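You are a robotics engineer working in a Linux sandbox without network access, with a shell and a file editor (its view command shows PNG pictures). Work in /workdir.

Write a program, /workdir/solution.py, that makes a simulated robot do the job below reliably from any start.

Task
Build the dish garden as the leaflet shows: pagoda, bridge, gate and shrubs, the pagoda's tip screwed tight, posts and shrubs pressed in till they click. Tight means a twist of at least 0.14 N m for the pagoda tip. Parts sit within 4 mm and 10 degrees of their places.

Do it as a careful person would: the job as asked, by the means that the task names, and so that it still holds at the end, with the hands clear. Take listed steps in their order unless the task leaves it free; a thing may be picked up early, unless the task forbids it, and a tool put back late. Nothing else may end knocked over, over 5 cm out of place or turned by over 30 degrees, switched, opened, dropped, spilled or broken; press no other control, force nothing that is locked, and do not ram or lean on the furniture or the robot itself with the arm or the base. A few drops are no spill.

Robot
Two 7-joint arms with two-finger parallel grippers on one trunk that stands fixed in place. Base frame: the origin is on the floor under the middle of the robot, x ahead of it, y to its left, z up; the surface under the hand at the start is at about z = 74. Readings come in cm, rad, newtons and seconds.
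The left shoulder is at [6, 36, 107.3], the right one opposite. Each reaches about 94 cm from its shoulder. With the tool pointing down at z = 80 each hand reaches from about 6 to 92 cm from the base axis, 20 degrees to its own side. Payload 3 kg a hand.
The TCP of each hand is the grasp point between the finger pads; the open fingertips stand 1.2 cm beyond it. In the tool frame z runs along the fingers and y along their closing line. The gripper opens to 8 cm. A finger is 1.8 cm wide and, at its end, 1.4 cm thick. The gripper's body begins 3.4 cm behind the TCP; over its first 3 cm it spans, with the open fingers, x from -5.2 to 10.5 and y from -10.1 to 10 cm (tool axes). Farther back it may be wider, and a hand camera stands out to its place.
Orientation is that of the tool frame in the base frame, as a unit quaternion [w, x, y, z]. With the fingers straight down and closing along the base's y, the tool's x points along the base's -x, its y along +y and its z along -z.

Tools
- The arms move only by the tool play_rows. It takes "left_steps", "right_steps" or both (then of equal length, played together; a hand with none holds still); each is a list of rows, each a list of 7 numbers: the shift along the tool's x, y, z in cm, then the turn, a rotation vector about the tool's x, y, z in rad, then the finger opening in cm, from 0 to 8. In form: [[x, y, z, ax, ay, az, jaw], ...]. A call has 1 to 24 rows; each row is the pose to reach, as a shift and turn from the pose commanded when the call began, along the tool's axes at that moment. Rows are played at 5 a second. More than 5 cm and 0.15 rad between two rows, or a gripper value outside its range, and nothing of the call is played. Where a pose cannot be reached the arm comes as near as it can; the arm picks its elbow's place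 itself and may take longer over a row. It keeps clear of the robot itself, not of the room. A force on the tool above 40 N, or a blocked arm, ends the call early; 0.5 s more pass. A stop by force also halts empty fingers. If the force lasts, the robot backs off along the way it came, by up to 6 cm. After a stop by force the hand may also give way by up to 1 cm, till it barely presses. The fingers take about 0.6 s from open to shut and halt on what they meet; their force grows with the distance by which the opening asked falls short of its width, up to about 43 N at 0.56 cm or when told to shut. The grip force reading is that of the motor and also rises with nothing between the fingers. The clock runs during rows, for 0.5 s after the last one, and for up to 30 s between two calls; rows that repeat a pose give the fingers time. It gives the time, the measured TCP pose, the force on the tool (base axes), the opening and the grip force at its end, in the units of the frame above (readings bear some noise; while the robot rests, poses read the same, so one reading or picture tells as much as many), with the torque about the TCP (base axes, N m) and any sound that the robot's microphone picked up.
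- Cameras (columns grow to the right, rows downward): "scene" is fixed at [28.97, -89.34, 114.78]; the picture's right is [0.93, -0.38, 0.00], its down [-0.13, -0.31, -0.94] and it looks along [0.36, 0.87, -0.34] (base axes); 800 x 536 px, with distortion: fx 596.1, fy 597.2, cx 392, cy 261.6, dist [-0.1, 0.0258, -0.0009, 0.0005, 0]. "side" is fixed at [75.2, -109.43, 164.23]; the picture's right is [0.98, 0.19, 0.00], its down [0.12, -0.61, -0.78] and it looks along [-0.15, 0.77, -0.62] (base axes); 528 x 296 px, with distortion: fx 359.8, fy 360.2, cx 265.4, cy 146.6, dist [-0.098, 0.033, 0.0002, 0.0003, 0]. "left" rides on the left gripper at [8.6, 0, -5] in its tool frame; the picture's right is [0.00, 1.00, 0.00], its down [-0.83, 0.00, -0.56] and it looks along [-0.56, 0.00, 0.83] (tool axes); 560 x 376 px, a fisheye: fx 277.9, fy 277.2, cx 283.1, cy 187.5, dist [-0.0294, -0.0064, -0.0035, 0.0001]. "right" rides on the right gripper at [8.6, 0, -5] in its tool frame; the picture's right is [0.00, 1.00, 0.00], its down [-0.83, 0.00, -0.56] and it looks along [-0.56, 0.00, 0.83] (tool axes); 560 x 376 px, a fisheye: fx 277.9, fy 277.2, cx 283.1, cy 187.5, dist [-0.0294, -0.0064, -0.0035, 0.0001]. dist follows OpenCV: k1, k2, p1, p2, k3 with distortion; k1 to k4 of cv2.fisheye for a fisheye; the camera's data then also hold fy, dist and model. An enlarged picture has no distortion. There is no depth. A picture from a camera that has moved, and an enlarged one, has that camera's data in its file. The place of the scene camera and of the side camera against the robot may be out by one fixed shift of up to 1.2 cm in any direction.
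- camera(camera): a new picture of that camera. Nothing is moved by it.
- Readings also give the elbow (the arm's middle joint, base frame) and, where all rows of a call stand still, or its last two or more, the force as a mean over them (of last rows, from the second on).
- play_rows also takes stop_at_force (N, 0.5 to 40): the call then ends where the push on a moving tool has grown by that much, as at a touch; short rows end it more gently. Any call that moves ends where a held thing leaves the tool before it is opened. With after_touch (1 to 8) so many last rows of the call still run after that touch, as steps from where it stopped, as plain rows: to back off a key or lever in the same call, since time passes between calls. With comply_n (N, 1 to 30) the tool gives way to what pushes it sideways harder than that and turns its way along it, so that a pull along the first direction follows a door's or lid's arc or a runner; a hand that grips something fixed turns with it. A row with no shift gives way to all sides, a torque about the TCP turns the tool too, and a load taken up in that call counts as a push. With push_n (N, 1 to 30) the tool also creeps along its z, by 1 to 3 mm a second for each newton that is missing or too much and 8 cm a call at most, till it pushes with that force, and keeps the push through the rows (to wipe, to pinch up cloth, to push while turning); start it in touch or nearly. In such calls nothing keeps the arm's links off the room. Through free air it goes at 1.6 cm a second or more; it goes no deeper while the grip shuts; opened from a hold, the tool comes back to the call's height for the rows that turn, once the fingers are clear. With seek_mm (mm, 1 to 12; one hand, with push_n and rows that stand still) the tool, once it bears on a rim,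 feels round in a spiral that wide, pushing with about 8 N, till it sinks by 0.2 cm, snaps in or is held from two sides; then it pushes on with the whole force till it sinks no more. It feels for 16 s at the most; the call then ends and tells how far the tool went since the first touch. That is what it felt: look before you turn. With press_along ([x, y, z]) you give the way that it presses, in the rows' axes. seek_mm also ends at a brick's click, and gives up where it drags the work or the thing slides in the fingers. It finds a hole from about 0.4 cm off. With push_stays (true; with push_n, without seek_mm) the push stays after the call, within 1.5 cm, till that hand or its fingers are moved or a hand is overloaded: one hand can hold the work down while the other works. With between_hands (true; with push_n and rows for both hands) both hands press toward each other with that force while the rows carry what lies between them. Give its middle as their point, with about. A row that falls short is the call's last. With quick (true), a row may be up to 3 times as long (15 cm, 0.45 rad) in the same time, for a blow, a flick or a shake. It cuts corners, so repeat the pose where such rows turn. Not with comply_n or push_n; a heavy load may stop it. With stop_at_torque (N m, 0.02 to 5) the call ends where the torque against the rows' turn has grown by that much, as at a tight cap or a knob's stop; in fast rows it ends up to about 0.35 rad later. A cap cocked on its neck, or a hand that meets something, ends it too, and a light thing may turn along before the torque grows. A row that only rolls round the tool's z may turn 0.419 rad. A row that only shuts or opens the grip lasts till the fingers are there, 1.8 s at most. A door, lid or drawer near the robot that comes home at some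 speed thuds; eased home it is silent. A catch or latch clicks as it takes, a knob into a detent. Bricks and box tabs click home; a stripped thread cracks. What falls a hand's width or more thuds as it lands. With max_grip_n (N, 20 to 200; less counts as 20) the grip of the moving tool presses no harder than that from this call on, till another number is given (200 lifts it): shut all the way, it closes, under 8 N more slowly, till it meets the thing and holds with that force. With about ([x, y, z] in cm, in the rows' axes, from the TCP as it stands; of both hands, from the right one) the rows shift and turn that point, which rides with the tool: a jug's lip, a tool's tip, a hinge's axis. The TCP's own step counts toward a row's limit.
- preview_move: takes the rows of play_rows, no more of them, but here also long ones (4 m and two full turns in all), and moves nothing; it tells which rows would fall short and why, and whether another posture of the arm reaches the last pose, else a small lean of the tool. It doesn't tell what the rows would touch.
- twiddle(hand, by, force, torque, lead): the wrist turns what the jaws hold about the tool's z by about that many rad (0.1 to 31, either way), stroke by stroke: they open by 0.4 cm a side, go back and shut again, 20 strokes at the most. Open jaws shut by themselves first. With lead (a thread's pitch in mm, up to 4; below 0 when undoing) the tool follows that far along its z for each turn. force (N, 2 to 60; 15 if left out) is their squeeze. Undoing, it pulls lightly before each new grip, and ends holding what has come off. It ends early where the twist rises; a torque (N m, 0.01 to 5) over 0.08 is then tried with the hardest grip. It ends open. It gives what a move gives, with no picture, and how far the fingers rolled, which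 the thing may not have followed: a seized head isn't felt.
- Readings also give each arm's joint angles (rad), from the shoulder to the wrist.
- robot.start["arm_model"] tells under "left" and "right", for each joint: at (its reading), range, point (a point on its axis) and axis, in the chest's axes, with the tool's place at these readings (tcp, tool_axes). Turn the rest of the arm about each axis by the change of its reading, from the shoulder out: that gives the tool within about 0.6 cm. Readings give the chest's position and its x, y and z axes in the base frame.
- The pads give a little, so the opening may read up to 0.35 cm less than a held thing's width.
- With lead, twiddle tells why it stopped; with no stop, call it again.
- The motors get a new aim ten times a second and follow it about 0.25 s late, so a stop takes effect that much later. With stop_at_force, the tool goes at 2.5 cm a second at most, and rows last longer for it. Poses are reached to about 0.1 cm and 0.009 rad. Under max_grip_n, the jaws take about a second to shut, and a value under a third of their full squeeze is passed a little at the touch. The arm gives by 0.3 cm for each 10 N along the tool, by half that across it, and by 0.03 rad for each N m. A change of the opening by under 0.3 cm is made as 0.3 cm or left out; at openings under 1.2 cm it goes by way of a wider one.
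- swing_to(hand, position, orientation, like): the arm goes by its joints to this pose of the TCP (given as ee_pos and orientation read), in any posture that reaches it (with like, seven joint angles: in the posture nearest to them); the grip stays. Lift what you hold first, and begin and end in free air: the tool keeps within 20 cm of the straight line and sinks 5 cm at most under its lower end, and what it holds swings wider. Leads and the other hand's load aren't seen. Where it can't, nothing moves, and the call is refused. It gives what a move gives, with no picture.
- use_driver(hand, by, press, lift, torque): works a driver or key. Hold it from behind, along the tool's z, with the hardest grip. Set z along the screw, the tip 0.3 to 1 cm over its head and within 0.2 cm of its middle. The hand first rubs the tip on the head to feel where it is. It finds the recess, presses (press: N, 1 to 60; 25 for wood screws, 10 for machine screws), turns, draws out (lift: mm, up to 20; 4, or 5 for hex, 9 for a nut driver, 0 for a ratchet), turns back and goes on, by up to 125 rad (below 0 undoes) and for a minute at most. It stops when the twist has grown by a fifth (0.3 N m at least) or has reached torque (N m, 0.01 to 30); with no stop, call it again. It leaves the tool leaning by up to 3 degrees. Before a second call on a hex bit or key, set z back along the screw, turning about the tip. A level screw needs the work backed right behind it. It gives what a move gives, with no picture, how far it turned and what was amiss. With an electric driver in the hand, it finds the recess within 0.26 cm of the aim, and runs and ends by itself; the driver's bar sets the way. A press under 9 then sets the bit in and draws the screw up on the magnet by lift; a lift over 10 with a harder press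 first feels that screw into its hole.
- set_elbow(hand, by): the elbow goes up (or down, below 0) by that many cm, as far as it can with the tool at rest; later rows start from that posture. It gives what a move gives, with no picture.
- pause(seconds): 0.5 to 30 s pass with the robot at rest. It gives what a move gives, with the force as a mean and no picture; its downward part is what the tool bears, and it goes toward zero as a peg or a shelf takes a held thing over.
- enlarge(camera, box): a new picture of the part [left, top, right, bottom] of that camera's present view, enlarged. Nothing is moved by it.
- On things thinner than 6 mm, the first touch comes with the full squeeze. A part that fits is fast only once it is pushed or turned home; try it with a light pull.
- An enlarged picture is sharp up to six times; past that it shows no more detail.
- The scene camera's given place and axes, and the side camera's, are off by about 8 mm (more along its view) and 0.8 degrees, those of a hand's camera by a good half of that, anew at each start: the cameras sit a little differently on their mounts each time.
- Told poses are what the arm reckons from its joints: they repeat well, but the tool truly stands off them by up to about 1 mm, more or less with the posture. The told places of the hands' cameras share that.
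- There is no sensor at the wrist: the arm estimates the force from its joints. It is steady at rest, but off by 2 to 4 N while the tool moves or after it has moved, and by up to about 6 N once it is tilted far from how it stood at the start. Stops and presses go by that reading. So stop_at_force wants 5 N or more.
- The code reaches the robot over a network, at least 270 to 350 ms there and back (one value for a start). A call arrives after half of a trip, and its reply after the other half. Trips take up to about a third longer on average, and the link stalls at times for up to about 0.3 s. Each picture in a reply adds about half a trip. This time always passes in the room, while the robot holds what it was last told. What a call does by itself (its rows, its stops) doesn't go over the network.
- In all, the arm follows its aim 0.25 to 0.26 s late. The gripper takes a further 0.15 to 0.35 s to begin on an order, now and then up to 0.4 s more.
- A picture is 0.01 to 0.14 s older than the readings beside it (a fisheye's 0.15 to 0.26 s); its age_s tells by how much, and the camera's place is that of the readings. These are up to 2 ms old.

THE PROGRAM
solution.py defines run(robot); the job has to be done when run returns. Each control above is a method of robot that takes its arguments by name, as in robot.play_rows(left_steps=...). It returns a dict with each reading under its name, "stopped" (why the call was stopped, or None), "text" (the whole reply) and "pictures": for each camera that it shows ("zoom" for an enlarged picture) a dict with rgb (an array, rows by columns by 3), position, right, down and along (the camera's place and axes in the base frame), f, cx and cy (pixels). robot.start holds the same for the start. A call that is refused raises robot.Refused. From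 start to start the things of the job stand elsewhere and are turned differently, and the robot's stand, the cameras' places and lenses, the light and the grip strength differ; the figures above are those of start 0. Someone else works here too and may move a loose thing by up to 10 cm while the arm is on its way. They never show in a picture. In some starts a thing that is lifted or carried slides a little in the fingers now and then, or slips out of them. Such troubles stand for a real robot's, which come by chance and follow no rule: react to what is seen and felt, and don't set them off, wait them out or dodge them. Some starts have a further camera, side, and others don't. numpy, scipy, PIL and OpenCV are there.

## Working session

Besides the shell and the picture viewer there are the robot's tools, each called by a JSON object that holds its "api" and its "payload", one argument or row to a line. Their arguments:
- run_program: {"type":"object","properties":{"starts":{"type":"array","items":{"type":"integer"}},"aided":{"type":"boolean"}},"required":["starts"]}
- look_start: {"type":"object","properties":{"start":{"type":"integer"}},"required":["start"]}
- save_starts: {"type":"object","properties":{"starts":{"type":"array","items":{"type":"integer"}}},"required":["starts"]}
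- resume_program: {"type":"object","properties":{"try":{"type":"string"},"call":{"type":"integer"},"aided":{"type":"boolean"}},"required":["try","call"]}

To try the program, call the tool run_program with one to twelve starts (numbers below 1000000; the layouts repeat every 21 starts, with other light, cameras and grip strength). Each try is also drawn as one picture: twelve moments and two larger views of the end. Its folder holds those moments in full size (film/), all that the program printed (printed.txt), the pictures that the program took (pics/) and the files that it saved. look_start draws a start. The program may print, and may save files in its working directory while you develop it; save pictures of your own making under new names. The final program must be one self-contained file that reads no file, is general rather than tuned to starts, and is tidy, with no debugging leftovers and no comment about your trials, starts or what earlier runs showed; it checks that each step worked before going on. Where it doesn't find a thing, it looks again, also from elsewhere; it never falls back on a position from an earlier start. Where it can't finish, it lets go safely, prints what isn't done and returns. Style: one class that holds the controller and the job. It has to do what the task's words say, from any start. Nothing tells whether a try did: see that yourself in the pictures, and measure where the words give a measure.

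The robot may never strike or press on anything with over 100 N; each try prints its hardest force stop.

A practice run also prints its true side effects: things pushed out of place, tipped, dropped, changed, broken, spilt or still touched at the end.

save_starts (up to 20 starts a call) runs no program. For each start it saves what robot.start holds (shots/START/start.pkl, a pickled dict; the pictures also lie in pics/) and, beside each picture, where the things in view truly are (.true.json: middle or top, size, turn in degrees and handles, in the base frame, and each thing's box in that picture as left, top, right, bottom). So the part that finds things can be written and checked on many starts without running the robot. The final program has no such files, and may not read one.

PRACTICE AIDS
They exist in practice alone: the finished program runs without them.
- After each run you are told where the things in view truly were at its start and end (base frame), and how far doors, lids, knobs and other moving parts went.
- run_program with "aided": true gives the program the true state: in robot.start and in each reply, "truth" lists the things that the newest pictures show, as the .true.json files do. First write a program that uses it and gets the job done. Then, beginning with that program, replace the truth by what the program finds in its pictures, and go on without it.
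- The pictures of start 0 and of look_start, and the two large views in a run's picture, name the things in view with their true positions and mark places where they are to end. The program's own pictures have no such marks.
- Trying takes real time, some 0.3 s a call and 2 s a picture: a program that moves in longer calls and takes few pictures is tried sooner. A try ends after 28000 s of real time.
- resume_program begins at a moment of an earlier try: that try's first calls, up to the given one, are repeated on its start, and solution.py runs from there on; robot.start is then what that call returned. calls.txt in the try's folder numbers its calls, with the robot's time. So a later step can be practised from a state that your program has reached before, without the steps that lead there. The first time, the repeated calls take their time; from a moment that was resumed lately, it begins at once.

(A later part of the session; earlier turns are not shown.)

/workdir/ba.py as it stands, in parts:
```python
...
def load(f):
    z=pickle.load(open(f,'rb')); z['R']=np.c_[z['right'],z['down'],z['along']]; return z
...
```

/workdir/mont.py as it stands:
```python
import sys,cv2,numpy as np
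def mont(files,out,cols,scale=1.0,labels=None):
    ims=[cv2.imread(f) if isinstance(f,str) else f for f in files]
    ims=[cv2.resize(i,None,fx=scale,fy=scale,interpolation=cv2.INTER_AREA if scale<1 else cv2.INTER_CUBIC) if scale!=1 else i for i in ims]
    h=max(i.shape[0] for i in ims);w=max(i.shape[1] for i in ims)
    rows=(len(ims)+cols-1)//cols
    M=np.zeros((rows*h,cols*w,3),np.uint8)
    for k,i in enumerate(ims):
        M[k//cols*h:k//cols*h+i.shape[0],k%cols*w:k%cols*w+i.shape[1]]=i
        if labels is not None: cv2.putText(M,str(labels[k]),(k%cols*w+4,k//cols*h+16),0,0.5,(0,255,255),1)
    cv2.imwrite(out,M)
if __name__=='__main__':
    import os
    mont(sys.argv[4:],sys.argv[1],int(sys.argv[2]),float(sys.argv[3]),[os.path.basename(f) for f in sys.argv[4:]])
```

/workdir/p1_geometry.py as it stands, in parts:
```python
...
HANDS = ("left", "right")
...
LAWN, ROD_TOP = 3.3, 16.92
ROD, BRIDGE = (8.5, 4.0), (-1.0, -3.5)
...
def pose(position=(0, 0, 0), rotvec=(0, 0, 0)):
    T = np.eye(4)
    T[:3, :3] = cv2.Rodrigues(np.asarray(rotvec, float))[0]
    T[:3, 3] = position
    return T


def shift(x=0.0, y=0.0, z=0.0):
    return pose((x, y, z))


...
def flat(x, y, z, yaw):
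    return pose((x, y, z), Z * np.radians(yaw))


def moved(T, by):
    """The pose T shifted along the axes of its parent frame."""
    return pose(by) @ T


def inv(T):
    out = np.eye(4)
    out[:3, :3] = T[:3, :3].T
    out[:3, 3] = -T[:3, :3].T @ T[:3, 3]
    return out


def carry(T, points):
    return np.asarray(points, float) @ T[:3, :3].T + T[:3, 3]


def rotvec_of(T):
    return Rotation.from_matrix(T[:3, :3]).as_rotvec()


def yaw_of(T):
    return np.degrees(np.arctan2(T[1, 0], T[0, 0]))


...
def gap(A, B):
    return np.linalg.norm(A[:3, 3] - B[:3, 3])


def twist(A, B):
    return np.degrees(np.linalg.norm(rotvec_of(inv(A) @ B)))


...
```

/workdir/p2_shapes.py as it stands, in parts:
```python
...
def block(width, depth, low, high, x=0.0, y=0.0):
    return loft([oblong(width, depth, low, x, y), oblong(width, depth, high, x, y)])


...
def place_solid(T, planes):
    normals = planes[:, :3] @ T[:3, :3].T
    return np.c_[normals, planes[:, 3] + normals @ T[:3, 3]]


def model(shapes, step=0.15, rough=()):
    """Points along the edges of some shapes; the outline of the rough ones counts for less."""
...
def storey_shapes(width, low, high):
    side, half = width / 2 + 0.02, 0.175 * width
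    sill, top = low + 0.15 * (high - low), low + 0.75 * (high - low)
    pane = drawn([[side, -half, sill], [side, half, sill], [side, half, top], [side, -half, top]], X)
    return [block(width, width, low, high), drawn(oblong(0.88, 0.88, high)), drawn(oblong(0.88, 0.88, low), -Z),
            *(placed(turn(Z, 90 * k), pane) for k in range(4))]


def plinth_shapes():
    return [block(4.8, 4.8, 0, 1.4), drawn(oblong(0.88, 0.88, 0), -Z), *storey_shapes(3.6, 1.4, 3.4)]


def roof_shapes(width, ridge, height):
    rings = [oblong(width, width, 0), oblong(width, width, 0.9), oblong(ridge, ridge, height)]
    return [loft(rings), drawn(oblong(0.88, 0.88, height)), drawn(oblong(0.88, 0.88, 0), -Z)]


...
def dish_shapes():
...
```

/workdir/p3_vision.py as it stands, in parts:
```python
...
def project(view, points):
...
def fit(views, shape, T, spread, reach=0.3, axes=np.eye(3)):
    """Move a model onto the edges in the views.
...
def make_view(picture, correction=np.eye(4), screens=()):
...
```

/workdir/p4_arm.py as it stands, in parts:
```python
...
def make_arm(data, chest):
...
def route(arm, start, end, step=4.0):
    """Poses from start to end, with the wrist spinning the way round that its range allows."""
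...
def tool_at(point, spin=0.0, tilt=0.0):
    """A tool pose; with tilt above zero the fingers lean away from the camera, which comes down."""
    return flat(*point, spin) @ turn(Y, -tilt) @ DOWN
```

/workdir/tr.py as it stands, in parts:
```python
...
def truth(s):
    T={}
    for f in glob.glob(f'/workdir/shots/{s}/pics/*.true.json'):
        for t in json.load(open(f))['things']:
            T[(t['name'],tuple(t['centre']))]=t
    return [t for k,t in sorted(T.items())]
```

```bash
cd /workdir; cat p4_arm.py; cat dev.py; cat tr.py; cat lib0.py; cat build.py
```

```text
# ------------------------------------------------------------------------------------- arms

def make_arm(data, chest):
    points = np.array(data["point"]) + chest
    axes = unit(data["axis"])
    tool = np.eye(4)
    tool[:3, :3] = Rotation.from_matrix(np.array(data["tool_axes"]).T).as_matrix()
    tool[:3, 3] = np.array(data["tcp"]) + chest
    cross = np.array([np.cross(np.eye(3), a) for a in axes])
    low, high = np.array(data["range"]).T
    return SimpleNamespace(points=points, axes=axes, cross=cross, tool=tool, at=np.array(data["at"]),
                           low=low, high=high, shoulder=points[0], sign=np.sign(axes[0, 2]))


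def forward(arm, joints):
    """Tool poses and Jacobians (metres and rad) for rows of joint angles."""
    R, p = np.tile(np.eye(3), (len(joints), 1, 1)), np.zeros((len(joints), 3))
    axes, points = [], []
    for k, change in enumerate((joints - arm.at).T[:, :, None, None]):
        axes.append(R @ arm.axes[k])
        points.append(R @ arm.points[k] + p)
        R = R @ (np.eye(3) + np.sin(change) * arm.cross[k] + (1 - np.cos(change)) * (arm.cross[k] @ arm.cross[k]))
        p = points[-1] - R @ arm.points[k]
    T = np.tile(np.eye(4), (len(joints), 1, 1))
    T[:, :3, :3], T[:, :3, 3] = R @ arm.tool[:3, :3], R @ arm.tool[:3, 3] + p
    axes, points = np.stack(axes, 1), np.stack(points, 1)
    J = np.concatenate([np.cross(axes, T[:, None, :3, 3] - points) / 100, axes], 2)
    return T, J.transpose(0, 2, 1)


def solve(arm, targets, joints, rounds, rest=None):
    """Damped least squares from the given joints. Returns them and how far each pose is missed (cm)."""
    for count in range(rounds + 1):
        T, J = forward(arm, joints)
        error = np.c_[(targets[:, :3, 3] - T[:, :3, 3]) / 100,
                      Rotation.from_matrix(targets[:, :3, :3] @ T[:, :3, :3].transpose(0, 2, 1)).as_rotvec()]
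        if count == rounds:
            return joints, np.linalg.norm(error * np.repeat([100, 30], 3), axis=1)
        pull = 0 * joints if rest is None or count > rounds - 6 else 0.3 * (rest - joints) * [0, 0, 1, 0, 0.5, 0, 0]
        error = error - (J @ pull[..., None])[..., 0]
        Jt = J.transpose(0, 2, 1)
        step = pull + (Jt @ np.linalg.solve(J @ Jt + 2e-4 * np.eye(6), error[..., None]))[..., 0]
        step /= np.maximum(1, np.abs(step).max(1, keepdims=True) / 0.35)
        joints = np.clip(joints + step, arm.low, arm.high)
        joints[:, 3] = np.maximum(joints[:, 3], 0.5)


def bearing(arm, point):
    return np.degrees(np.arctan2(point[1] - arm.shoulder[1], point[0] - arm.shoulder[0]))


def lean_and_spin(arm, T):
    """A tool pose as a lean away from straight down and a spin that lies within the wrist's range."""
    lean = swing(-Z, T[:3, 2])
    middle = bearing(arm, T[:3, 3]) + 45 * arm.sign
    return rotvec_of(lean), middle + (yaw_of(inv(lean) @ T @ inv(DOWN)) - middle + 180) % 360 - 180


def natural(arm, targets):
    """The elbow-up posture for each tool pose, and how awkward it is (inf where out of reach)."""
    targets = np.array(targets)
    heading = np.radians([bearing(arm, T[:3, 3]) for T in targets])
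    spin = np.radians([lean_and_spin(arm, T)[1] for T in targets])
    rest = np.tile([0, 0.5, 0, 1.8, 0, 0.9, 0], (len(targets), 1))
    rest[:, 0], rest[:, 6] = arm.sign * heading, arm.sign * (heading - spin)
    joints, miss = solve(arm, targets, np.clip(rest, arm.low, arm.high), 22, rest)
    room = np.minimum(joints - arm.low, arm.high - joints)[:, [0, 1, 2, 4, 5, 6]].min(1)
    cost = (2 * np.maximum(0, 0.45 - joints[:, 5]) * (1 + 4 * np.abs(joints[:, 4])) + 0.5 * joints[:, 4] ** 2
            + 2 * np.maximum(0, 0.85 - joints[:, 3]) + 4 * np.maximum(0, 0.35 - room))
    return joints, np.where((miss < 0.1) & (room > 0.06) & (np.abs(joints[:, 4]) < 1.7), cost, np.inf)


def route(arm, start, end, step=4.0):
    """Poses from start to end, with the wrist spinning the way round that its range allows."""
    (lean_a, spin_a), (lean_b, spin_b) = lean_and_spin(arm, start), lean_and_spin(arm, end)
    if twist(start, end) < 25:
        spin_b = spin_a + (spin_b - spin_a + 180) % 360 - 180
    rotation = np.linalg.norm(lean_b - lean_a) + abs(np.radians(spin_b - spin_a))
    count = int(np.ceil(max(gap(start, end) / step, rotation / 0.13, 1e-6)))
    return [pose(start[:3, 3] + (end[:3, 3] - start[:3, 3]) * s, lean_a + (lean_b - lean_a) * s)
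            @ turn(Z, spin_a + (spin_b - spin_a) * s) @ DOWN for s in np.arange(1, count + 1) / count]


def tool_at(point, spin=0.0, tilt=0.0):
    """A tool pose; with tilt above zero the fingers lean away from the camera, which comes down."""
    return flat(*point, spin) @ turn(Y, -tilt) @ DOWN


import pickle,glob,sys,os
for _f in sorted(glob.glob('/workdir/p[0-9]_*.py')): exec(compile(open(_f).read(),_f,'exec'))
from mont import mont
np.set_printoptions(suppress=True,linewidth=160,precision=3)
def lv(f,corr=np.eye(4)):
    z=pickle.load(open(f,'rb')); v=make_view(z,corr); v.z=z
    if 'pose' in z:
        v.tool=np.eye(4); v.tool[:3,3]=z['pose'][0]; v.tool[:3,:3]=z['pose'][1]
    return v
def overlay(view,items,s=1.0,gain=1.0):
    im=np.clip(view.rgb[:,:,::-1]*float(gain),0,255).astype(np.uint8)
    im=cv2.resize(im,None,fx=s,fy=s,interpolation=cv2.INTER_CUBIC)
    for m,T in items:
        e=find_edges(view,m,T,0.04)
        for i,p in enumerate(e.uv):
            q=(p+0.5)*s-0.5
            cv2.circle(im,(int(q[0]*16),int(q[1]*16)),14,(0,255,0) if e.close[i] and e.strength[i]>0.5 else (255,0,255),-1,cv2.LINE_AA,4)
    return im
def ortho(view,T,xr,yr,s):
    xs=np.arange(xr[0],xr[1],1/s);ys=np.arange(yr[1],yr[0],-1/s);A,B=np.meshgrid(xs,ys)
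    uv=project(view,carry(T,np.c_[A.ravel(),B.ravel(),0*A.ravel()])).reshape(*A.shape,2).astype(np.float32)
    return cv2.remap(np.ascontiguousarray(view.rgb[:,:,::-1]),uv,None,cv2.INTER_CUBIC)
def grid(im,xr,yr,s,st=1,gain=1):
    im=np.clip(im*float(gain),0,255).astype(np.uint8)
    for x in np.arange(np.ceil(xr[0]/st)*st,xr[1],st):
        u=int(round((x-xr[0])*s)); cv2.putText(im,'%g'%x,(u-6,im.shape[0]-4),0,0.4,(0,255,255),1)
        for y in np.arange(np.ceil(yr[0]/st)*st,yr[1],st):
            v=int(round((yr[1]-y)*s)); cv2.drawMarker(im,(u,v),(255,255,0),0,5,1)
            cv2.putText(im,'%g'%y,(0,v+4),0,0.4,(0,255,255),1)
    return im
def shapefit(groups,build,par,free,step=0.15,reach=0.2,spread=(2,2,.3,1,1,20),vs=(0.04,0.05),eye=None,quiet=False):
    """groups: list of [views,T]; joint fit of shape params, poses, per view offsets, optional hand-eye (view.hand index)"""
    par=dict(par); nf=len(free); views=[v for g in groups for v in g[0]]; ne=0 if eye is None else 6*len(eye)
    n=nf+6*len(groups)+6*len(views)+ne
    rad=np.repeat([1,np.pi/180],3)
    prior=np.r_[np.full(nf,1/0.3**2),np.tile(1/(np.array(spread)*rad+1e-6)**2,len(groups)),np.tile(1/(np.repeat(vs,3)*rad)**2,len(views)),np.tile(1/(np.repeat([.4,.4],3)*rad)**2,ne//6)]
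    tot=np.zeros(n)
    def pts(par,ref):
        out=[]
        for (e,_),(e0,_) in zip(build(**par),build(**ref)):
            for (a,b,*_),(a0,b0,*_) in zip(e,e0):
                c=max(1,int(np.linalg.norm(b0-a0)/step)); out+=[a+(b-a)*(i+.5)/c for i in range(c)]
        return np.array(out)
    for w in narrowing(reach)+[0.04]*2:
        m=model(build(**par),step); D=[(pts({**par,k:par[k]+1e-3},par)-m.points)/1e-3 for k in free]
        H=np.diag(prior);b=-prior*tot;tot[:nf]=0;b[:nf]=0;vi=0;fo=ex=0;mm=[]
        for gi,g in enumerate(groups):
            for v in g[0]:
                T=g[1];s=find_edges(v,m,T,w);J=np.zeros((len(s.index),n))
                if len(s.index):
                    for k in range(nf): J[:,k]=(s.slope*(D[k][s.index]@T[:3,:3].T)).sum(1)
                    o=nf+6*gi;J[:,o:o+6]=np.c_[s.slope,np.cross(s.points-T[:3,3],s.slope)]
                    Jc=-np.c_[s.slope@v.T[:3,:3],np.cross(s.points-v.T[:3,3],s.slope)@v.T[:3,:3]]
                    o=nf+6*len(groups)+6*vi;J[:,o:o+6]=Jc
                    if ne: o=n-ne+6*v.hand;J[:,o:o+6]=Jc
                    H+=J.T@(J*s.weight[:,None]);b+=J.T@(s.weight*s.miss);fo+=(s.close*s.strength.clip(0,1)).sum();ex+=len(s.index);mm+=list(abs(s.miss))
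                vi+=1
        d=np.linalg.solve(H,b);tot+=d
        for k in range(nf): par[free[k]]+=d[k]
        for gi,g in enumerate(groups):
            e=d[nf+6*gi:nf+6*gi+6];g[1]=pose(g[1][:3,3]+e[:3],e[3:])@pose(-g[1][:3,3])@g[1]
        for vi,v in enumerate(views):
            e=d[nf+6*len(groups)+6*vi:][:6]+(d[n-ne+6*v.hand:][:6] if ne else 0);v.T=v.T@pose(e[:3],e[3:])
    if not quiet:
        print({k:round(float(par[k]),3) for k in free},'share %.2f med %.2f'%(fo/ex,np.median(mm)))
        for g in groups: print('  pose',g[1][:3,3],np.degrees(rotvec_of(g[1])))
        print('  view rms',np.sqrt((tot[nf+6*len(groups):n-ne].reshape(-1,6)**2).mean(0))/rad)
        if ne: print('  eye',tot[n-ne:].reshape(-1,6)/rad)
    return par,m,(tot[n-ne:].reshape(-1,6) if ne else None)
import json,glob,pickle
def truth(s):
    T={}
    for f in glob.glob(f'/workdir/shots/{s}/pics/*.true.json'):
        for t in json.load(open(f))['things']:
            T[(t['name'],tuple(t['centre']))]=t
    return [t for k,t in sorted(T.items())]
import numpy as np, cv2, pickle
from scipy.spatial.transform import Rotation as Ro
def qR(q): return Ro.from_quat([q[1],q[2],q[3],q[0]]).as_matrix()
def Rq(R):
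    q=Ro.from_matrix(R).as_quat(); return [q[3],q[0],q[1],q[2]]
def down(yaw=0,tilt=0):
    # yaw 0: tool x = -X ; tilt>0: fingers lean toward tool -x
    R0=np.diag([-1.,1,-1])
    return Ro.from_euler('z',yaw,degrees=True).as_matrix()@Ro.from_euler('y',-tilt,degrees=True).as_matrix()@R0
class B:
    def __init__(s,robot):
        s.r=robot; s.last=robot.start; s.n=0
        s.cmd={h:(np.array(robot.start[h+'_ee_pos']),qR(robot.start[h+'_orientation'])) for h in('left','right')}
        s.jaw={h:robot.start[h+'_gripper_width'] for h in('left','right')}
    def pose(s,h): return np.array(s.last[h+'_ee_pos']),qR(s.last[h+'_orientation'])
    def go(s,h,p,R=None,jaw=None,step=4.0,**k):
        p0,R0=s.cmd[h]
        if R is None: R=R0
        if jaw is None: jaw=s.jaw[h]
        s.jaw[h]=jaw
        p=np.array(p,float)
        d=R0.T@(p-p0); w=Ro.from_matrix(R0.T@R).as_rotvec()
        n=int(max(1,np.ceil(np.linalg.norm(d)/step),np.ceil(np.linalg.norm(w)/0.14)))
        if n>22:
            s.go(h,(p+p0)/2,R0@Ro.from_rotvec(w/2).as_matrix(),jaw,step,**k); return s.go(h,p,R,jaw,step,**k)
        rows=[[*(d*i/n),*(w*i/n),jaw] for i in range(1,n+1)]
        rows=[[float(x) for x in r] for r in rows]; rows+=[rows[-1]]*2
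        s.last=s.r.play_rows(**{h+'_steps':rows},**k)
        pm,Rm=s.pose(h); s.cmd[h]=(p,R) if not s.last['stopped'] and np.linalg.norm(pm-p)<0.2 else (pm,Rm)
        if np.linalg.norm(pm-p)>0.15 or s.last['stopped']: print(h,'go',np.round(p,1),'err',(pm-p).round(2),np.degrees(Ro.from_matrix(R.T@Rm).as_rotvec()).round(1),s.last['stopped'],[l for l in s.last['text'].split('\n') if not l.startswith(('left_','right_','chest','t:')) and 'allow' not in l])
        return s.last
    def save(s,name,r):
        pickle.dump(r,open(name+'.pkl','wb'))
def proj(c,P):
    P=np.atleast_2d(np.asarray(P,float))-np.asarray(c['position'])
    x,y,z=P@np.asarray(c['right']),P@np.asarray(c['down']),P@np.asarray(c['along'])
    m=c.get('model'); fy=c.get('fy',c['f'])
    if m=='fisheye':
        r=np.hypot(x,y)+1e-12; t=np.arctan2(r,z); k=c['dist']
        td=t*(1+k[0]*t**2+k[1]*t**4+k[2]*t**6+k[3]*t**8); u,v=x/r*td,y/r*td
    elif m=='radial':
        a,b=x/z,y/z; r2=a*a+b*b; k1,k2,p1,p2,k3=c['dist']; g=1+k1*r2+k2*r2**2+k3*r2**3
        u=a*g+2*p1*a*b+p2*(r2+2*a*a); v=b*g+p1*(r2+2*b*b)+2*p2*a*b
    else: u,v=x/z,y/z
    return np.c_[c['cx']+c['f']*u,c['cy']+fy*v]
def camof(b,h):
    c=dict(b.r.start['pictures'][h])
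    if h in('left','right'):
        p0=np.array(b.r.start[h+'_ee_pos']);R0=qR(b.r.start[h+'_orientation']);p,R=b.pose(h)
        c['position']=p+R@R0.T@(c['position']-p0)
        for k in('right','down','along'): c[k]=R@R0.T@c[k]
    return c
def zoom(b,h,P,rad):
    c=camof(b,h); u,v=proj(c,P)[0]; d=np.linalg.norm(np.asarray(P)-c['position']); w=c['f']*rad/d
    H,W=c['rgb'].shape[:2]
    return b.r.enlarge(camera=h,box=[int(max(0,u-w)),int(max(0,v-w)),int(min(W,u+w)),int(min(H,v+w))])['pictures']['zoom']
def look(b,h,P,dist,yaw=0,tilt=0):
    R=down(yaw,tilt); al=R@np.array([-0.56,0,0.83]); cp=np.asarray(P)-al*dist
    return b.go(h,cp-R@np.array([8.6,0,-5]),R)
def sv(name,z,rot=False):
    im=z['rgb'][:,:,::-1]
    cv2.imwrite(name+'.png',im[::-1,::-1] if rot else im)
    pickle.dump(z,open(name+'.pkl','wb'))
import glob,sys
s=''.join(open(f).read() for f in sorted(glob.glob('/workdir/p[0-9]_*.py')))
for f in sys.argv[1:]: s+='\n\n'+open(f).read()
open('/workdir/solution.py','w').write(s.rstrip()+'\n')
```

View /workdir/start0/pics/000_scene.png

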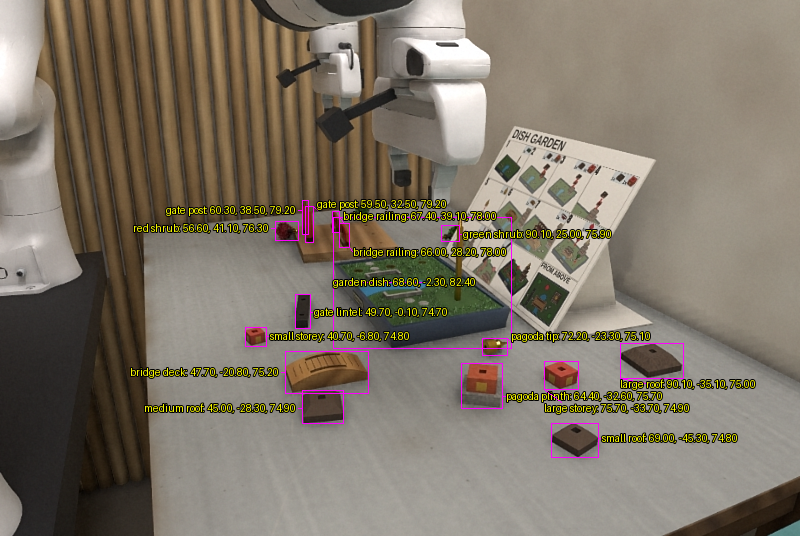

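```bash
cd /workdir; ls shots/0/pics runs/004_start0 runs/007_start0 | head -150; python3 -c "
from tr import *
for t in truth(0): print({k:t[k] for k in t if k!='box'})
"
```

```text
runs/004_start0:
L_00.pkl
L_00.png
L_01.pkl
L_01.png
L_02.pkl
L_02.png
L_03.pkl
L_03.png
L_04.pkl
L_04.png
L_05.pkl
L_05.png
L_06.pkl
L_06.png
L_07.pkl
L_07.png
L_08.pkl
L_08.png
L_09.pkl
L_09.png
L_10.pkl
L_10.png
L_11.pkl
L_11.png
S_bridge_deck.pkl
S_bridge_deck.png
S_bridge_railing.pkl
S_bridge_railing.png
S_gate_lintel.pkl
S_gate_lintel.png
S_gate_post.pkl
S_gate_post.png
S_green_shrub.pkl
S_green_shrub.png
S_large_roof.pkl
S_large_roof.png
S_large_storey.pkl
S_large_storey.png
S_medium_roof.pkl
S_medium_roof.png
S_pagoda_plinth.pkl
S_pagoda_plinth.png
S_pagoda_tip.pkl
S_pagoda_tip.png
S_red_shrub.pkl
S_red_shrub.png
S_small_roof.pkl
S_small_roof.png
S_small_storey.pkl
S_small_storey.png
calls.txt
film
film.png
pics
printed.txt
solution.py

runs/007_start0:
DL_0.pkl
DL_0.png
DL_1.pkl
DL_1.png
DL_2.pkl
DL_2.png
DL_3.pkl
DL_3.png
Fleft_4.pkl
Fleft_4.png
Fleft_4_-1.pkl
Fleft_4_-1.png
Fleft_4_1.pkl
Fleft_4_1.png
Fleft_8.pkl
Fleft_8.png
Fleft_8_-1.pkl
Fleft_8_-1.png
Fleft_8_1.pkl
Fleft_8_1.png
Fright_4.pkl
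Fright_4.png
Fright_4_-1.pkl
Fright_4_-1.png
Fright_4_1.pkl
Fright_4_1.png
Fright_8.pkl
Fright_8.png
Fright_8_-1.pkl
Fright_8_-1.png
Fright_8_1.pkl
Fright_8_1.png
bridge_deck_0.pkl
bridge_deck_0.png
bridge_deck_1.pkl
bridge_deck_1.png
bridge_deck_2.pkl
bridge_deck_2.png
bridge_deck_3.pkl
bridge_deck_3.png
calls.txt
film
film.png
gate_lintel_0.pkl
gate_lintel_0.png
gate_lintel_1.pkl
gate_lintel_1.png
gate_lintel_2.pkl
gate_lintel_2.png
gate_lintel_3.pkl
gate_lintel_3.png
green_shrub_0.pkl
green_shrub_0.png
green_shrub_1.pkl
green_shrub_1.png
green_shrub_2.pkl
green_shrub_2.png
large_roof_0.pkl
large_roof_0.png
large_roof_1.pkl
large_roof_1.png
large_roof_2.pkl
large_roof_2.png
large_storey_0.pkl
large_storey_0.png
large_storey_1.pkl
large_storey_1.png
large_storey_2.pkl
large_storey_2.png
large_storey_3.pkl
large_storey_3.png
medium_roof_0.pkl
medium_roof_0.png
medium_roof_1.pkl
medium_roof_1.png
medium_roof_2.pkl
medium_roof_2.png
medium_roof_3.pkl
medium_roof_3.png
pagoda_plinth_0.pkl
pagoda_plinth_0.png
pagoda_plinth_1.pkl
pagoda_plinth_1.png
pagoda_plinth_2.pkl
pagoda_plinth_2.png
pagoda_plinth_3.pkl
pagoda_plinth_3.png
pagoda_tip_0.pkl
pagoda_tip_0.png
pagoda_tip_1.pkl
pagoda_tip_1.png
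{'name': 'bridge deck', 'centre': [47.7, -20.8, 75.2], 'size': [10.0, 5.0, 2.4], 'yaw': 177.0, 'tilt': 0, 'foot_top_z': [74.0, 76.4]}
{'name': 'bridge railing', 'centre': [66.0, 28.2, 78.0], 'size': [7.8, 0.5, 4.0], 'yaw': -97.0, 'tilt': 0, 'foot_top_z': [76.0, 80.0]}
{'name': 'bridge railing', 'centre': [67.4, 39.1, 78.0], 'size': [7.8, 0.5, 4.0], 'yaw': -97.0, 'tilt': 0, 'foot_top_z': [76.0, 80.0]}
{'name': 'garden dish', 'centre': [68.6, -2.3, 82.4], 'size': [30.0, 20.0, 16.9], 'yaw': -91.0, 'tilt': 0, 'foot_top_z': [74.0, 90.9]}
{'name': 'gate lintel', 'centre': [49.7, -0.1, 74.7], 'size': [2.0, 10.4, 1.4], 'yaw': 164.0, 'tilt': 0, 'foot_top_z': [74.0, 75.4]}
{'name': 'gate post', 'centre': [59.5, 32.5, 79.2], 'size': [1.5, 1.5, 8.9], 'yaw': 83.0, 'tilt': 0, 'foot_top_z': [74.8, 83.7]}
{'name': 'gate post', 'centre': [60.3, 38.5, 79.2], 'size': [1.5, 1.5, 8.9], 'yaw': 83.0, 'tilt': 0, 'foot_top_z': [74.8, 83.7]}
{'name': 'green shrub', 'centre': [90.1, 25.0, 75.9], 'size': [4.0, 3.8, 6.2], 'yaw': 106.0, 'tilt': 90, 'foot_top_z': [74.0, 77.8]}
{'name': 'large roof', 'centre': [90.1, -35.1, 75.0], 'size': [5.8, 5.8, 2.1], 'yaw': 176.0, 'tilt': 0, 'foot_top_z': [74.0, 76.1]}
{'name': 'large storey', 'centre': [75.7, -33.7, 74.9], 'size': [3.1, 3.1, 1.8], 'yaw': -83.0, 'tilt': 0, 'foot_top_z': [74.0, 75.8]}
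{'name': 'medium roof', 'centre': [45.0, -28.3, 74.9], 'size': [4.7, 4.7, 1.9], 'yaw': -12.0, 'tilt': 0, 'foot_top_z': [74.0, 75.9]}
{'name': 'pagoda plinth', 'centre': [64.4, -32.6, 75.7], 'size': [4.8, 4.8, 3.4], 'yaw': 146.0, 'tilt': 0, 'foot_top_z': [74.0, 77.4]}
{'name': 'pagoda tip', 'centre': [72.2, -23.3, 75.1], 'size': [2.2, 2.2, 3.6], 'yaw': 1.0, 'tilt': 90, 'foot_top_z': [74.0, 76.2]}
{'name': 'red shrub', 'centre': [56.6, 41.1, 76.3], 'size': [4.0, 3.8, 6.2], 'yaw': -148.0, 'tilt': 98, 'foot_top_z': [73.8, 78.8]}
{'name': 'small roof', 'centre': [69.0, -45.3, 74.8], 'size': [3.6, 3.6, 1.7], 'yaw': -165.0, 'tilt': 0, 'foot_top_z': [74.0, 75.7]}
{'name': 'small storey', 'centre': [40.7, -6.8, 74.8], 'size': [2.3, 2.3, 1.6], 'yaw': -167.0, 'tilt': 0, 'foot_top_z': [74.0, 75.6]}
```

```bash
cd /workdir; cat x_kin.py; cat m1.py | head -60; cat runs/008_start0/calls.txt | head -8; tail -5 runs/008_start0/calls.txt; python3 - <<'E'
import pickle
s=pickle.load(open('shots/0/start.pkl','rb'))
print(s.keys()); print(s['text'][:1500])
for k in range(21):
    s=pickle.load(open(f'shots/{k}/start.pkl','rb'))
    print(k,{n:[round(float(x)) for x in p['position']] for n,p in s['pictures'].items()}, s['chest position'])
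E
```

```text
import pickle
def run(robot):
    st=robot.start; last=st
    arms={h:make_arm(st['arm_model'][h],np.array(st['chest position'])) for h in HANDS}
    def T(h):
        t=np.eye(4);q=last[h+'_orientation'];t[:3,:3]=Rotation.from_quat([*q[1:],q[0]]).as_matrix();t[:3,3]=last[h+'_ee_pos'];return t
    log=[]
    def go(h,goal):
        nonlocal last
        path=route(arms[h],T(h),goal); q=np.array([last[h+'_joint angles']]);q0=q.copy()
        for P in path: q,m=solve(arms[h],P[None],q,3)
        for i in range(0,len(path),22):
            b=inv(T(h));rows=[[*map(float,(b@P)[:3,3]),*map(float,rotvec_of(b@P)),8.] for P in path[i:i+22]]
            last=robot.play_rows(**{h+'_steps':rows+[rows[-1]]})
        n,c=natural(arms[h],[goal]);log.append((h,q0,path,last[h+'_joint angles']))
        np.set_printoptions(suppress=True,precision=2,linewidth=200)
        print(h[0],goal[:3,3],'err %.2f %.2f'%(gap(T(h),goal),twist(T(h),goal)),np.array(last[h+'_joint angles']),'sim',q[0]-last[h+'_joint angles'],'nat',n[0]-last[h+'_joint angles'],c.round(1))
    go('left',tool_at((45,38,108)))
    for a in [((45,-30,85),0,0),((45,-30,85),170,0),((75,-45,85),-80,0),((92,-40,85),-5,30),((88,-45,85),30,25),((60,-30,95),90,0),((74,-10,100),180,-42),((74,-10,100),90,-42),((52,-5,95),90,45),((55,-25,85),-90,-45),((55,-25,85),90,30),((55,-30,105),0,0)]:
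        go('right',tool_at(*a))
    go('right',tool_at((45,-38,108)))
    for a in [((52,5,95),-90,45),((60,25,95),-180,0),((65,-15,97),-45,10),((90,40,88),0,35),((55,30,105),0,0)]:
        go('left',tool_at(*a))
    pickle.dump((arms,log),open('kin.pkl','wb'))
from dev import *
import inspect
def defaults(f): return {k:v.default for k,v in inspect.signature(f).parameters.items()}
def dish(g=3.3,rim=3.5,ow=29.85,od=19.9,iw=28.65,idp=18.65,r1=.75,r2=.85,h1=.31,h2=.42,ax=-1,ay=-3.5,aw=10.3,ad=5.3,at=.45,ah=.6,al=1.5,rx=8.5,ry=4,rw=.75,rh=15.35,s1x=-10,s1y=6,s2x=-2,s2y=5.8,s3x=10.8,s3y=-5.5,px=-10,py=-3.5,pd=3.1,sr=.29,top=16.9):
    S=[drawn(oblong(ow,od,rim)),drawn(oblong(iw,idp,rim))]
    for x,y in((s1x,s1y),(s2x,s2y),(s3x,s3y)): S+=[drawn(circle(r1,g,x,y,20)),drawn(circle(h1,g,x,y,12))]
    for y in(py-pd,py+pd): S+=[drawn(circle(r2,g,px,y,20)),drawn(circle(h2,g,px,y,12))]
    for i in(-1,1):
        S.append(block(at,ad+2*at,g,g+ah,ax+i*(aw+at)/2,ay))
        for j in(-1,1): S.append(block(al,at,g,g+ah,ax+i*(aw-al)/2,ay+j*(ad+at)/2))
    S+=[block(rw,rw,g,rh,rx,ry),lathe([(sr,rh+.2),(sr,top-.1),(sr-.1,top)],(2,),rx,ry)]
    return S
def pad(w=1.76,t=0.95,z0=-0.85,z1=0.95,jaw=8,ch=0.15):
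    S=[]
    for s in(-1,1):
        ring=np.array([[w/2,0,z0],[w/2,0,z1-ch],[w/2-ch,0,z1],[-w/2+ch,0,z1],[-w/2,0,z1-ch],[-w/2,0,z0]])[::-1]
        ys=sorted([s*jaw/2,s*(jaw/2+t)])
        S.append(loft([ring+[0,y,0] for y in ys]))
    return S
if __name__=='__main__':
    P=defaults(dish)
    c=pose((.099,.055,-.7),np.radians([.052,.129,-.121]))
    VR=[lv(f,c) for f in sorted(glob.glob('runs/006_start0/D*.pkl'))]
    for v in VR: v.hand=0
    G=[[VR,flat(68.55,-2.35,74,-91)]]
    par,m,eye=shapefit(G,dish,P,[k for k in P if k not in('g','s1x','s1y','s3x','px','py','pd')],0.3,0.3,eye=[0],spread=(2,2,.2,.2,.2,20))
    c=c@pose(eye[0,:3],eye[0,3:]);print(c[:3,3],np.degrees(rotvec_of(c)))
    l=np.eye(4);T=G[0][1]
    for k in range(2):
        VL=[lv(f,l) for f in sorted(glob.glob('runs/007_start0/DL*.pkl'))]
        for v in VL: v.hand=0
        G2=[[VL,T]]
        _,_,e2=shapefit(G2,dish,par,[],0.3,1.2,eye=[0],spread=(2,2,.1,.1,.1,20)); l=l@pose(e2[0,:3],e2[0,3:]);T=G2[0][1]
    print(l[:3,3],np.degrees(rotvec_of(l)))
    pickle.dump({'right':c,'left':l},open('eye0.pkl','wb'))
    ims=[]
    for h,e in(('right',c),('left',l)):
        for n in('8_-1','4'):
            v=lv(f'runs/007_start0/F{h}_{n}.pkl',e);print(v.z['jaw'],(inv(v.tool)@v.T)[:3,3])
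            ims.append(overlay(v,[(model(pad(jaw=v.z['jaw']),0.07),v.tool)],0.9,2))
    mont(ims,'v/a.png',4)
1 2.3 s play_rows
2 4.3 s play_rows
3 9.8 s play_rows
4 11.0 s play_rows
5 16.5 s play_rows
6 19.9 s play_rows
7 23.9 s play_rows
8 26.6 s play_rows
19 69.0 s play_rows
20 73.8 s play_rows
21 78.9 s play_rows
22 83.3 s play_rows
23 86.7 s play_rows
dict_keys(['stopped', 'text', 't', 'left_ee_pos', 'left_orientation', 'left_force', 'left_wrist_torque', 'left_gripper_width', 'left_grasp_force', 'left_joint angles', 'left_elbow', 'right_ee_pos', 'right_orientation', 'right_force', 'right_wrist_torque', 'right_gripper_width', 'right_grasp_force', 'right_joint angles', 'right_elbow', 'chest position', 'chest axes', 'pictures', 'arm_model'])
t: 0.0
left_ee_pos: [63.21, 22.45, 103.83]
left_orientation: [-0.001, -0.001, 1.0, 0.0]
left_force: [0.0, 0.0, 0.0]
left_wrist_torque: [0.0, 0.0, 0.0]
left_gripper_width: 8.0
left_grasp_force: 0.1
left_joint angles: [0.162, 0.15, 0.073, 1.963, -0.012, 1.03, 0.243]
left_elbow: [18.6, 33.31, 137.3]
right_ee_pos: [56.06, -31.26, 101.34]
right_orientation: [0.0, -0.001, 1.0, 0.0]
right_force: [0.0, 0.0, 0.0]
right_wrist_torque: [0.0, 0.0, 0.0]
right_gripper_width: 8.0
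right_grasp_force: 0.1
right_joint angles: [0.061, -0.065, 0.031, 2.302, 0.002, 0.902, 0.091]
right_elbow: [12.22, -35.29, 139.4]
chest position: [-0.0, 0.01, 107.3]
chest axes: [[1.0, 0.0004, 0.0], [-0.0004, 1.0, 0.0], [0.0, 0.0, 1.0]]
0 {'scene': [29, -89, 115], 'right': [47, -31, 106], 'left': [55, 22, 109], 'side': [75, -109, 164]} [-0.0, 0.01, 107.3]
1 {'scene': [-4, -80, 135], 'right': [40, -33, 114], 'left': [39, 8, 106], 'side': [89, -79, 159]} [0.01, 0.01, 107.31]
2 {'scene': [9, -101, 142], 'right': [53, -15, 110], 'left': [45, 36, 109], 'side': [91, -58, 156]} [0.02, 0.0, 107.29]
3 {'scene': [8, -75, 112], 'right': [46, -24, 108], 'left': [41, 20, 109], 'side': [77, -77, 145]} [0.0, -0.0, 107.31]
4 {'scene': [36, -84, 131], 'right': [46, -23, 110], 'left': [53, 22, 105], 'side': [87, -94, 180]} [0.01, 0.01, 107.3]
5 {'scene': [54, -103, 133], 'right': [41, -27, 104], 'left': [56, 12, 109], 'side': [22, -64, 171]} [-0.01, 0.01, 107.3]
6 {'scene': [18, -121, 120], 'right': [41, -25, 110], 'left': [44, 20, 113], 'side': [82, -67, 158]} [-0.0, -0.01, 107.3]
7 {'scene': [-6, -104, 120], 'right': [51, -22, 104], 'left': [43, 28, 112], 'side': [88, -67, 146]} [0.0, 0.0, 107.29]
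8 {'scene': [31, -113, 128], 'right': [55, -11, 110], 'left': [45, 38, 107], 'side': [85, -76, 190]} [0.0, -0.0, 107.3]
9 {'scene': [2, -71, 128], 'right': [49, -22, 107], 'left': [46, 26, 109], 'side': [77, -112, 159]} [0.01, 0.02, 107.31]
10 {'scene': [11, -92, 115], 'right': [52, -31, 110], 'left': [45, 13, 113], 'side': [74, -109, 179]} [-0.01, -0.01, 107.3]
11 {'scene': [33, -89, 116], 'right': [39, -26, 106], 'left': [43, 22, 112], 'side': [14, -132, 191]} [-0.0, 0.02, 107.29]
12 {'scene': [-1, -83, 117], 'right': [43, -19, 112], 'left': [48, 20, 109], 'side': [64, -76, 164]} [0.0, 0.01, 107.31]
13 {'scene': [16, -93, 116], 'right': [50, -26, 104], 'left': [48, 23, 110], 'side': [-31, -130, 178]} [0.02, 0.0, 107.31]
14 {'scene': [-11, -119, 111], 'right': [36, -33, 108], 'left': [57, 13, 112], 'side': [52, -83, 154]} [-0.01, 0.0, 107.3]
15 {'scene': [19, -85, 124], 'right': [45, -20, 112], 'left': [44, 24, 108], 'side': [-37, -118, 176]} [-0.0, -0.01, 107.3]
16 {'scene': [12, -75, 109], 'right': [53, -17, 107], 'left': [37, 35, 109], 'side': [87, -71, 142]} [-0.02, 0.0, 107.31]
17 {'scene': [25, -98, 109], 'right': [36, -27, 106], 'left': [58, 17, 110], 'side': [56, -123, 160]} [-0.0, 0.0, 107.31]
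18 {'scene': [-2, -67, 128], 'right': [40, -15, 108], 'left': [41, 24, 113], 'side': [83, -74, 155]} [-0.0, -0.01, 107.31]
19 {'scene': [32, -95, 109], 'right': [43, -27, 105], 'left': [51, 26, 106], 'side': [77, -52, 176]} [-0.02, -0.0, 107.3]
20 {'scene': [14, -83, 109], 'right': [57, -18, 113], 'left': [48, 29, 112], 'side': [67, -106, 227]} [0.01, 0.01, 107.3]
```

```bash
cd /workdir; python3 mont.py v/leaf.png 4 0.55 runs/004_start0/L_0[0-9].png runs/004_start0/L_1[01].png
```

```text
(no output)
```

View /workdir/v/leaf.png

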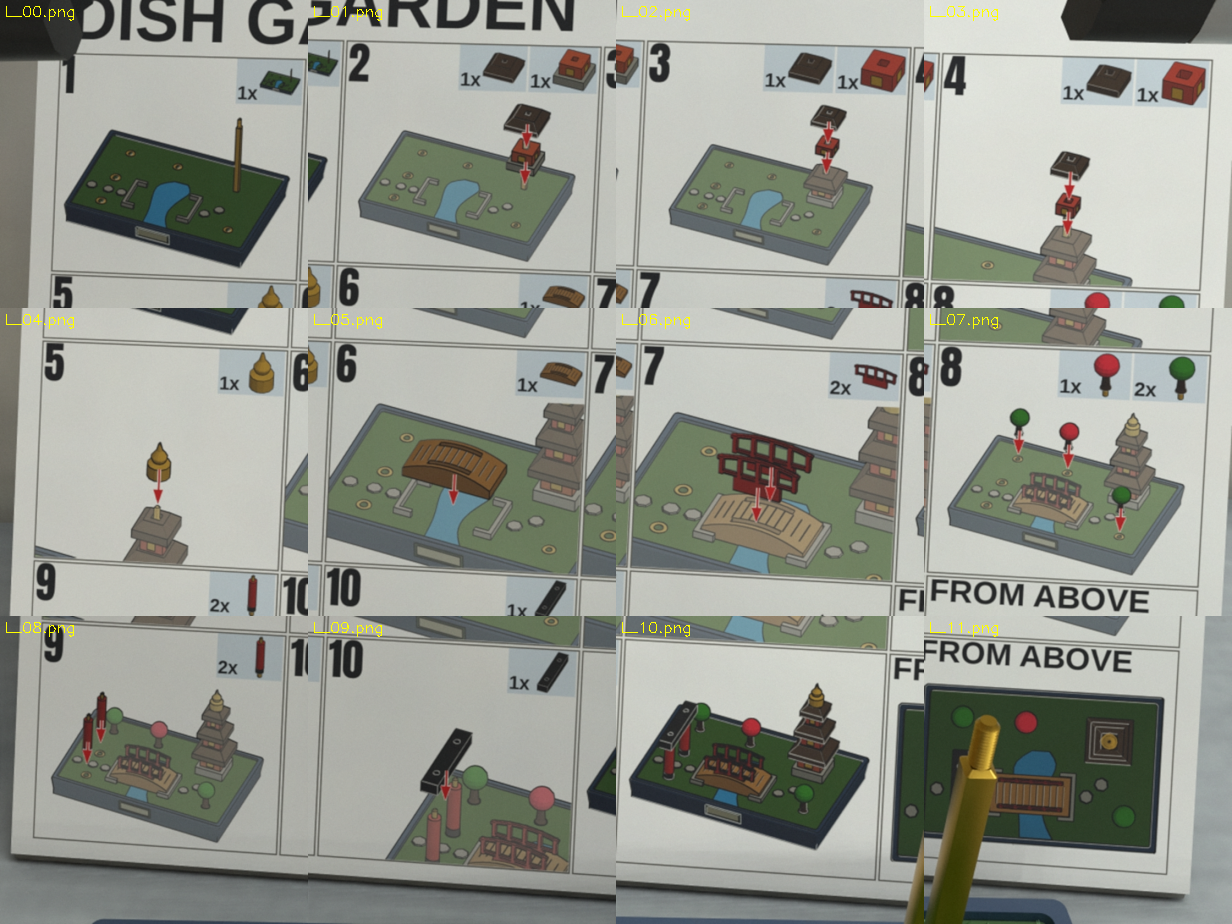

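```bash
cd /workdir; cat > x_core.py <<'E'
import pickle
np.set_printoptions(suppress=True,precision=3,linewidth=200)
EYE0={'right':pose((.099,.055,-.68),np.radians([.052,.129,-.121])),'left':pose((-.38,.11,-.31))}
class Core:
    def __init__(self, robot):
        self.robot = robot
        chest = np.array(robot.start.get("chest position"))
        self.hands = [SimpleNamespace(name=name, jaw=robot.start[name+'_gripper_width'], eye=np.eye(4)) for name in HANDS]
        self.left,self.right=self.hands
        self.read(robot.start); self.n=0
        S=pickle.load(open('/workdir/shots/0/start.pkl','rb')) if False else robot.start
        for h in self.hands:
            h.arm=make_arm(ARMS[h.name],chest)
            h.eye=EYE[h.name]
            h.wide=make_view(self.robot.camera(camera=h.name)['pictures'][h.name]); h.mount=inv(h.T)@h.wide.told
    def read(self, reply):
        self.reply = reply
        for hand in self.hands:
            q = reply[hand.name + "_orientation"]
            hand.T = pose(reply[hand.name + "_ee_pos"], Rotation.from_quat([*q[1:], q[0]]).as_rotvec())
            hand.joints = np.array(reply[hand.name + "_joint angles"])
            hand.width = reply[hand.name + "_gripper_width"]
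            hand.force = np.array(reply[hand.name + "_force"])
    def say(self,h,tag=''):
        r=self.reply
        extra=[l for l in r['text'].split('\n') if not l.startswith(('left_','right_','chest','t:')) and 'allow' not in l and l.strip()]
        print(tag,h.name[0],'t',r['t'],h.T[:3,3],'F',h.force,'tq',r[h.name+'_wrist_torque'],'w',h.width,'g',r[h.name+'_grasp_force'],r['stopped'],extra)
    def play(self, hand, poses, jaw=None, **options):
        hand.jaw = hand.jaw if jaw is None else jaw
        for i in range(0, len(poses), 22):
            steps = [inv(hand.T) @ T for T in poses[i:i + 22]]
            rows = [[*map(float, T[:3, 3]), *map(float, rotvec_of(T)), float(hand.jaw)] for T in steps]
            self.read(self.robot.play_rows(**{hand.name + "_steps": rows}, **options))
            if self.reply['stopped']: return False
        return True
    def go(self,h,T,jaw=None,step=4.0,dwell=1,**o):
        p=route(h.arm,h.T,T,step); ok=self.play(h,p+[p[-1]]*dwell,jaw,**o)
        if not ok or gap(h.T,T)>0.25: self.say(h,'MISS %.2f'%gap(h.T,T))
        return ok
    def up(self,h,d,**o): return self.go(h,moved(h.T,Z*d),**o)
    def grip(self,h,jaw,**o):
        self.play(h,[h.T]*2,jaw,**o); self.say(h,'grip')
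    def fingers(self,h):
        w=h.width/2
        return [place_solid(h.T,block(*b)[1][0]) for s in(-1,1) for b in((1.8,1.45,-1.6,1.05,0,s*(w+.725)),(2.1,2.6,-3.6,-1.6,0,s*(w+1.3)))]+[place_solid(h.T,block(4.4,20.4,-9,-3.5)[1][0])]
    def zoom(self,h,P,rad,name=None,meta={}):
        h.wide.T=h.T@h.mount@h.eye
        u,v=project(h.wide,P)[0]; w=max(47,h.wide.fx*rad/np.linalg.norm(P-h.wide.T[:3,3]))
        w=min(w,186);u=np.clip(u,w,560-w);v=np.clip(v,w,376-w)
        z=self.robot.enlarge(camera=h.name,box=[int(u-w),int(v-w),int(u+w),int(v+w)])['pictures']['zoom']
        if name:
            z['pose']=(h.T[:3,3],h.T[:3,:3]);z['jaw']=h.width;z['hand']=h.name;z.update(meta);pickle.dump(z,open(name+'.pkl','wb'));cv2.imwrite(name+'.png',z['rgb'][:,:,::-1])
        return make_view(z,h.eye,self.fingers(h))
    def scene(self,P,rad,name,cam='scene'):
        if not hasattr(self,cam+'v'): setattr(self,cam+'v',make_view(self.robot.camera(camera=cam)['pictures'][cam]))
        c=getattr(self,cam+'v');u,v=project(c,P)[0];w=c.fx*rad/np.linalg.norm(P-c.T[:3,3])
        z=self.robot.enlarge(camera=cam,box=[int(u-w),int(v-w),int(u+w),int(v+w)])['pictures']['zoom']
        cv2.imwrite(name+'.png',z['rgb'][:,:,::-1])
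E
python3 - <<'E'
import pickle
s=pickle.load(open('/workdir/shots/0/start.pkl','rb'));e=pickle.load(open('/workdir/eye0.pkl','rb'))
open('/workdir/x_const.py','w').write('ARMS=%r\nEYE={k:np.array(v) for k,v in %r.items()}\n'%(s['arm_model'],{k:v.tolist() for k,v in e.items()}))
E
cat > x_a.py <<'E'
def run(robot):
    c=Core(robot);R=c.right;L=c.left
    dishm=model(dish_shapes(),0.25);D=flat(68.55,-2.35,74,-91)
    c.go(L,tool_at((45,38,108)))
    parts=[('plinth',plinth_shapes(),flat(64.4,-32.6,74,146),3.2,3.6,3.3,146-360+180+90+90,90),
           ('lroof',roof_shapes(5.8,3.6,2.1),flat(90.1,-35.1,74,176),1.55,5.8,6.7,176,179),
           ('lstorey',storey_shapes(3.1,0,1.8),flat(75.7,-33.7,74,-83),1.7,3.1,8.8,187,179),
           ('mroof',roof_shapes(4.7,2.8,1.9),flat(45,-28.3,74,-12),1.55,4.7,10.6,78,89),
           ('sstorey',storey_shapes(2.3,0,1.6),flat(40.7,-6.8,74,-167),1.6,2.3,12.5,13,89),
           ('sroof',roof_shapes(3.6,2.0,1.7),flat(69,-45.3,74,-165),1.55,3.6,14.1,105,89)]
    parts[0]=parts[0][:6]+(146,89)
    for name,sh,T,gz,w,seat,spin,gspin in parts:
        m=model(sh,0.1);jaw=min(8,w+1.6)
        G=tool_at(T[:3,3]+Z*gz,spin,-42)
        c.go(R,moved(R.T,Z*max(0,90-R.T[2,3])));c.go(R,moved(G,Z*14),jaw);c.go(R,moved(G,Z*5))
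        v=c.zoom(R,carry(T,m.middle),w,name+'_a');T2,s=fit([v],m,T,(1,1,.001,.001,.001,10),0.5)
        print(name,'fit',T2[:3,3],yaw_of(T2),s)
        G=T2@inv(T)@G;c.go(R,moved(G,Z*1));c.go(R,G,step=0.3,stop_at_force=8);c.say(R,'down %s'%(R.T[:3,3]-G[:3,3]))
        c.grip(R,0,max_grip_n=25);g=inv(R.T)@T2
        c.scene(T[:3,3]+Z*4,12,name+'_s0')
        c.up(R,3);c.say(R,'lift')
        v=c.zoom(R,carry(R.T@g,m.middle),w,name+'_b');P,s=fit([v],m,R.T@g,(.3,.3,.1,5,5,5),0.3);g2=inv(R.T)@P;print('inhand',(inv(g)@g2)[:3,3],np.degrees(rotvec_of(inv(g)@g2)),s);g=g2
        c.go(R,moved(R.T,Z*(95+gz-R.T[2,3])))
        goals=[D@flat(*ROD,ROD_TOP+0.7,90*k) for k in range(4)]
        goal=min(goals,key=lambda A:twist(A@inv(g),tool_at((0,0,0),gspin,-42)))
        c.go(R,moved(goal@inv(g),Z*2));c.go(R,goal@inv(g),dwell=2);print('err',(R.T@g)[:3,3]-goal[:3,3])
        for k in range(2):
            c.go(R,goal@inv(g),dwell=2);print('err',(R.T@g)[:3,3]-goal[:3,3])
        v=c.zoom(R,carry(R.T@g,m.middle),w,name+'_c');P,s=fit([v],m,R.T@g,(.3,.3,.1,5,5,5),0.3);g2=inv(R.T)@P;print('inhand',(inv(g)@g2)[:3,3],np.degrees(rotvec_of(inv(g)@g2)),s)
        c.scene(goal[:3,3],12,name+'_s1')
        c.go(R,moved(R.T,-Z*3),step=0.15,stop_at_force=6);c.say(R,'thread')
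        rest=(R.T@g)[2,3]-74-seat-(0.5 if name=='plinth' else 0.1)
        c.go(R,moved(R.T,-Z*rest),step=0.4,stop_at_force=6);c.say(R,'lowered')
        c.scene(R.T[:3,3]+Z*4,12,name+'_s2')
        c.grip(R,jaw)
        c.zoom(R,carry(R.T@g,m.middle),w,name+'_d')
        c.go(R,R.T@shift(z=-4));c.go(R,moved(R.T,Z*(98-R.T[2,3])))
    c.scene(goal[:3,3]-Z*7,12,'end')
E
python3 build.py x_const.py x_core.py x_a.py
```

```text
(no output)
```

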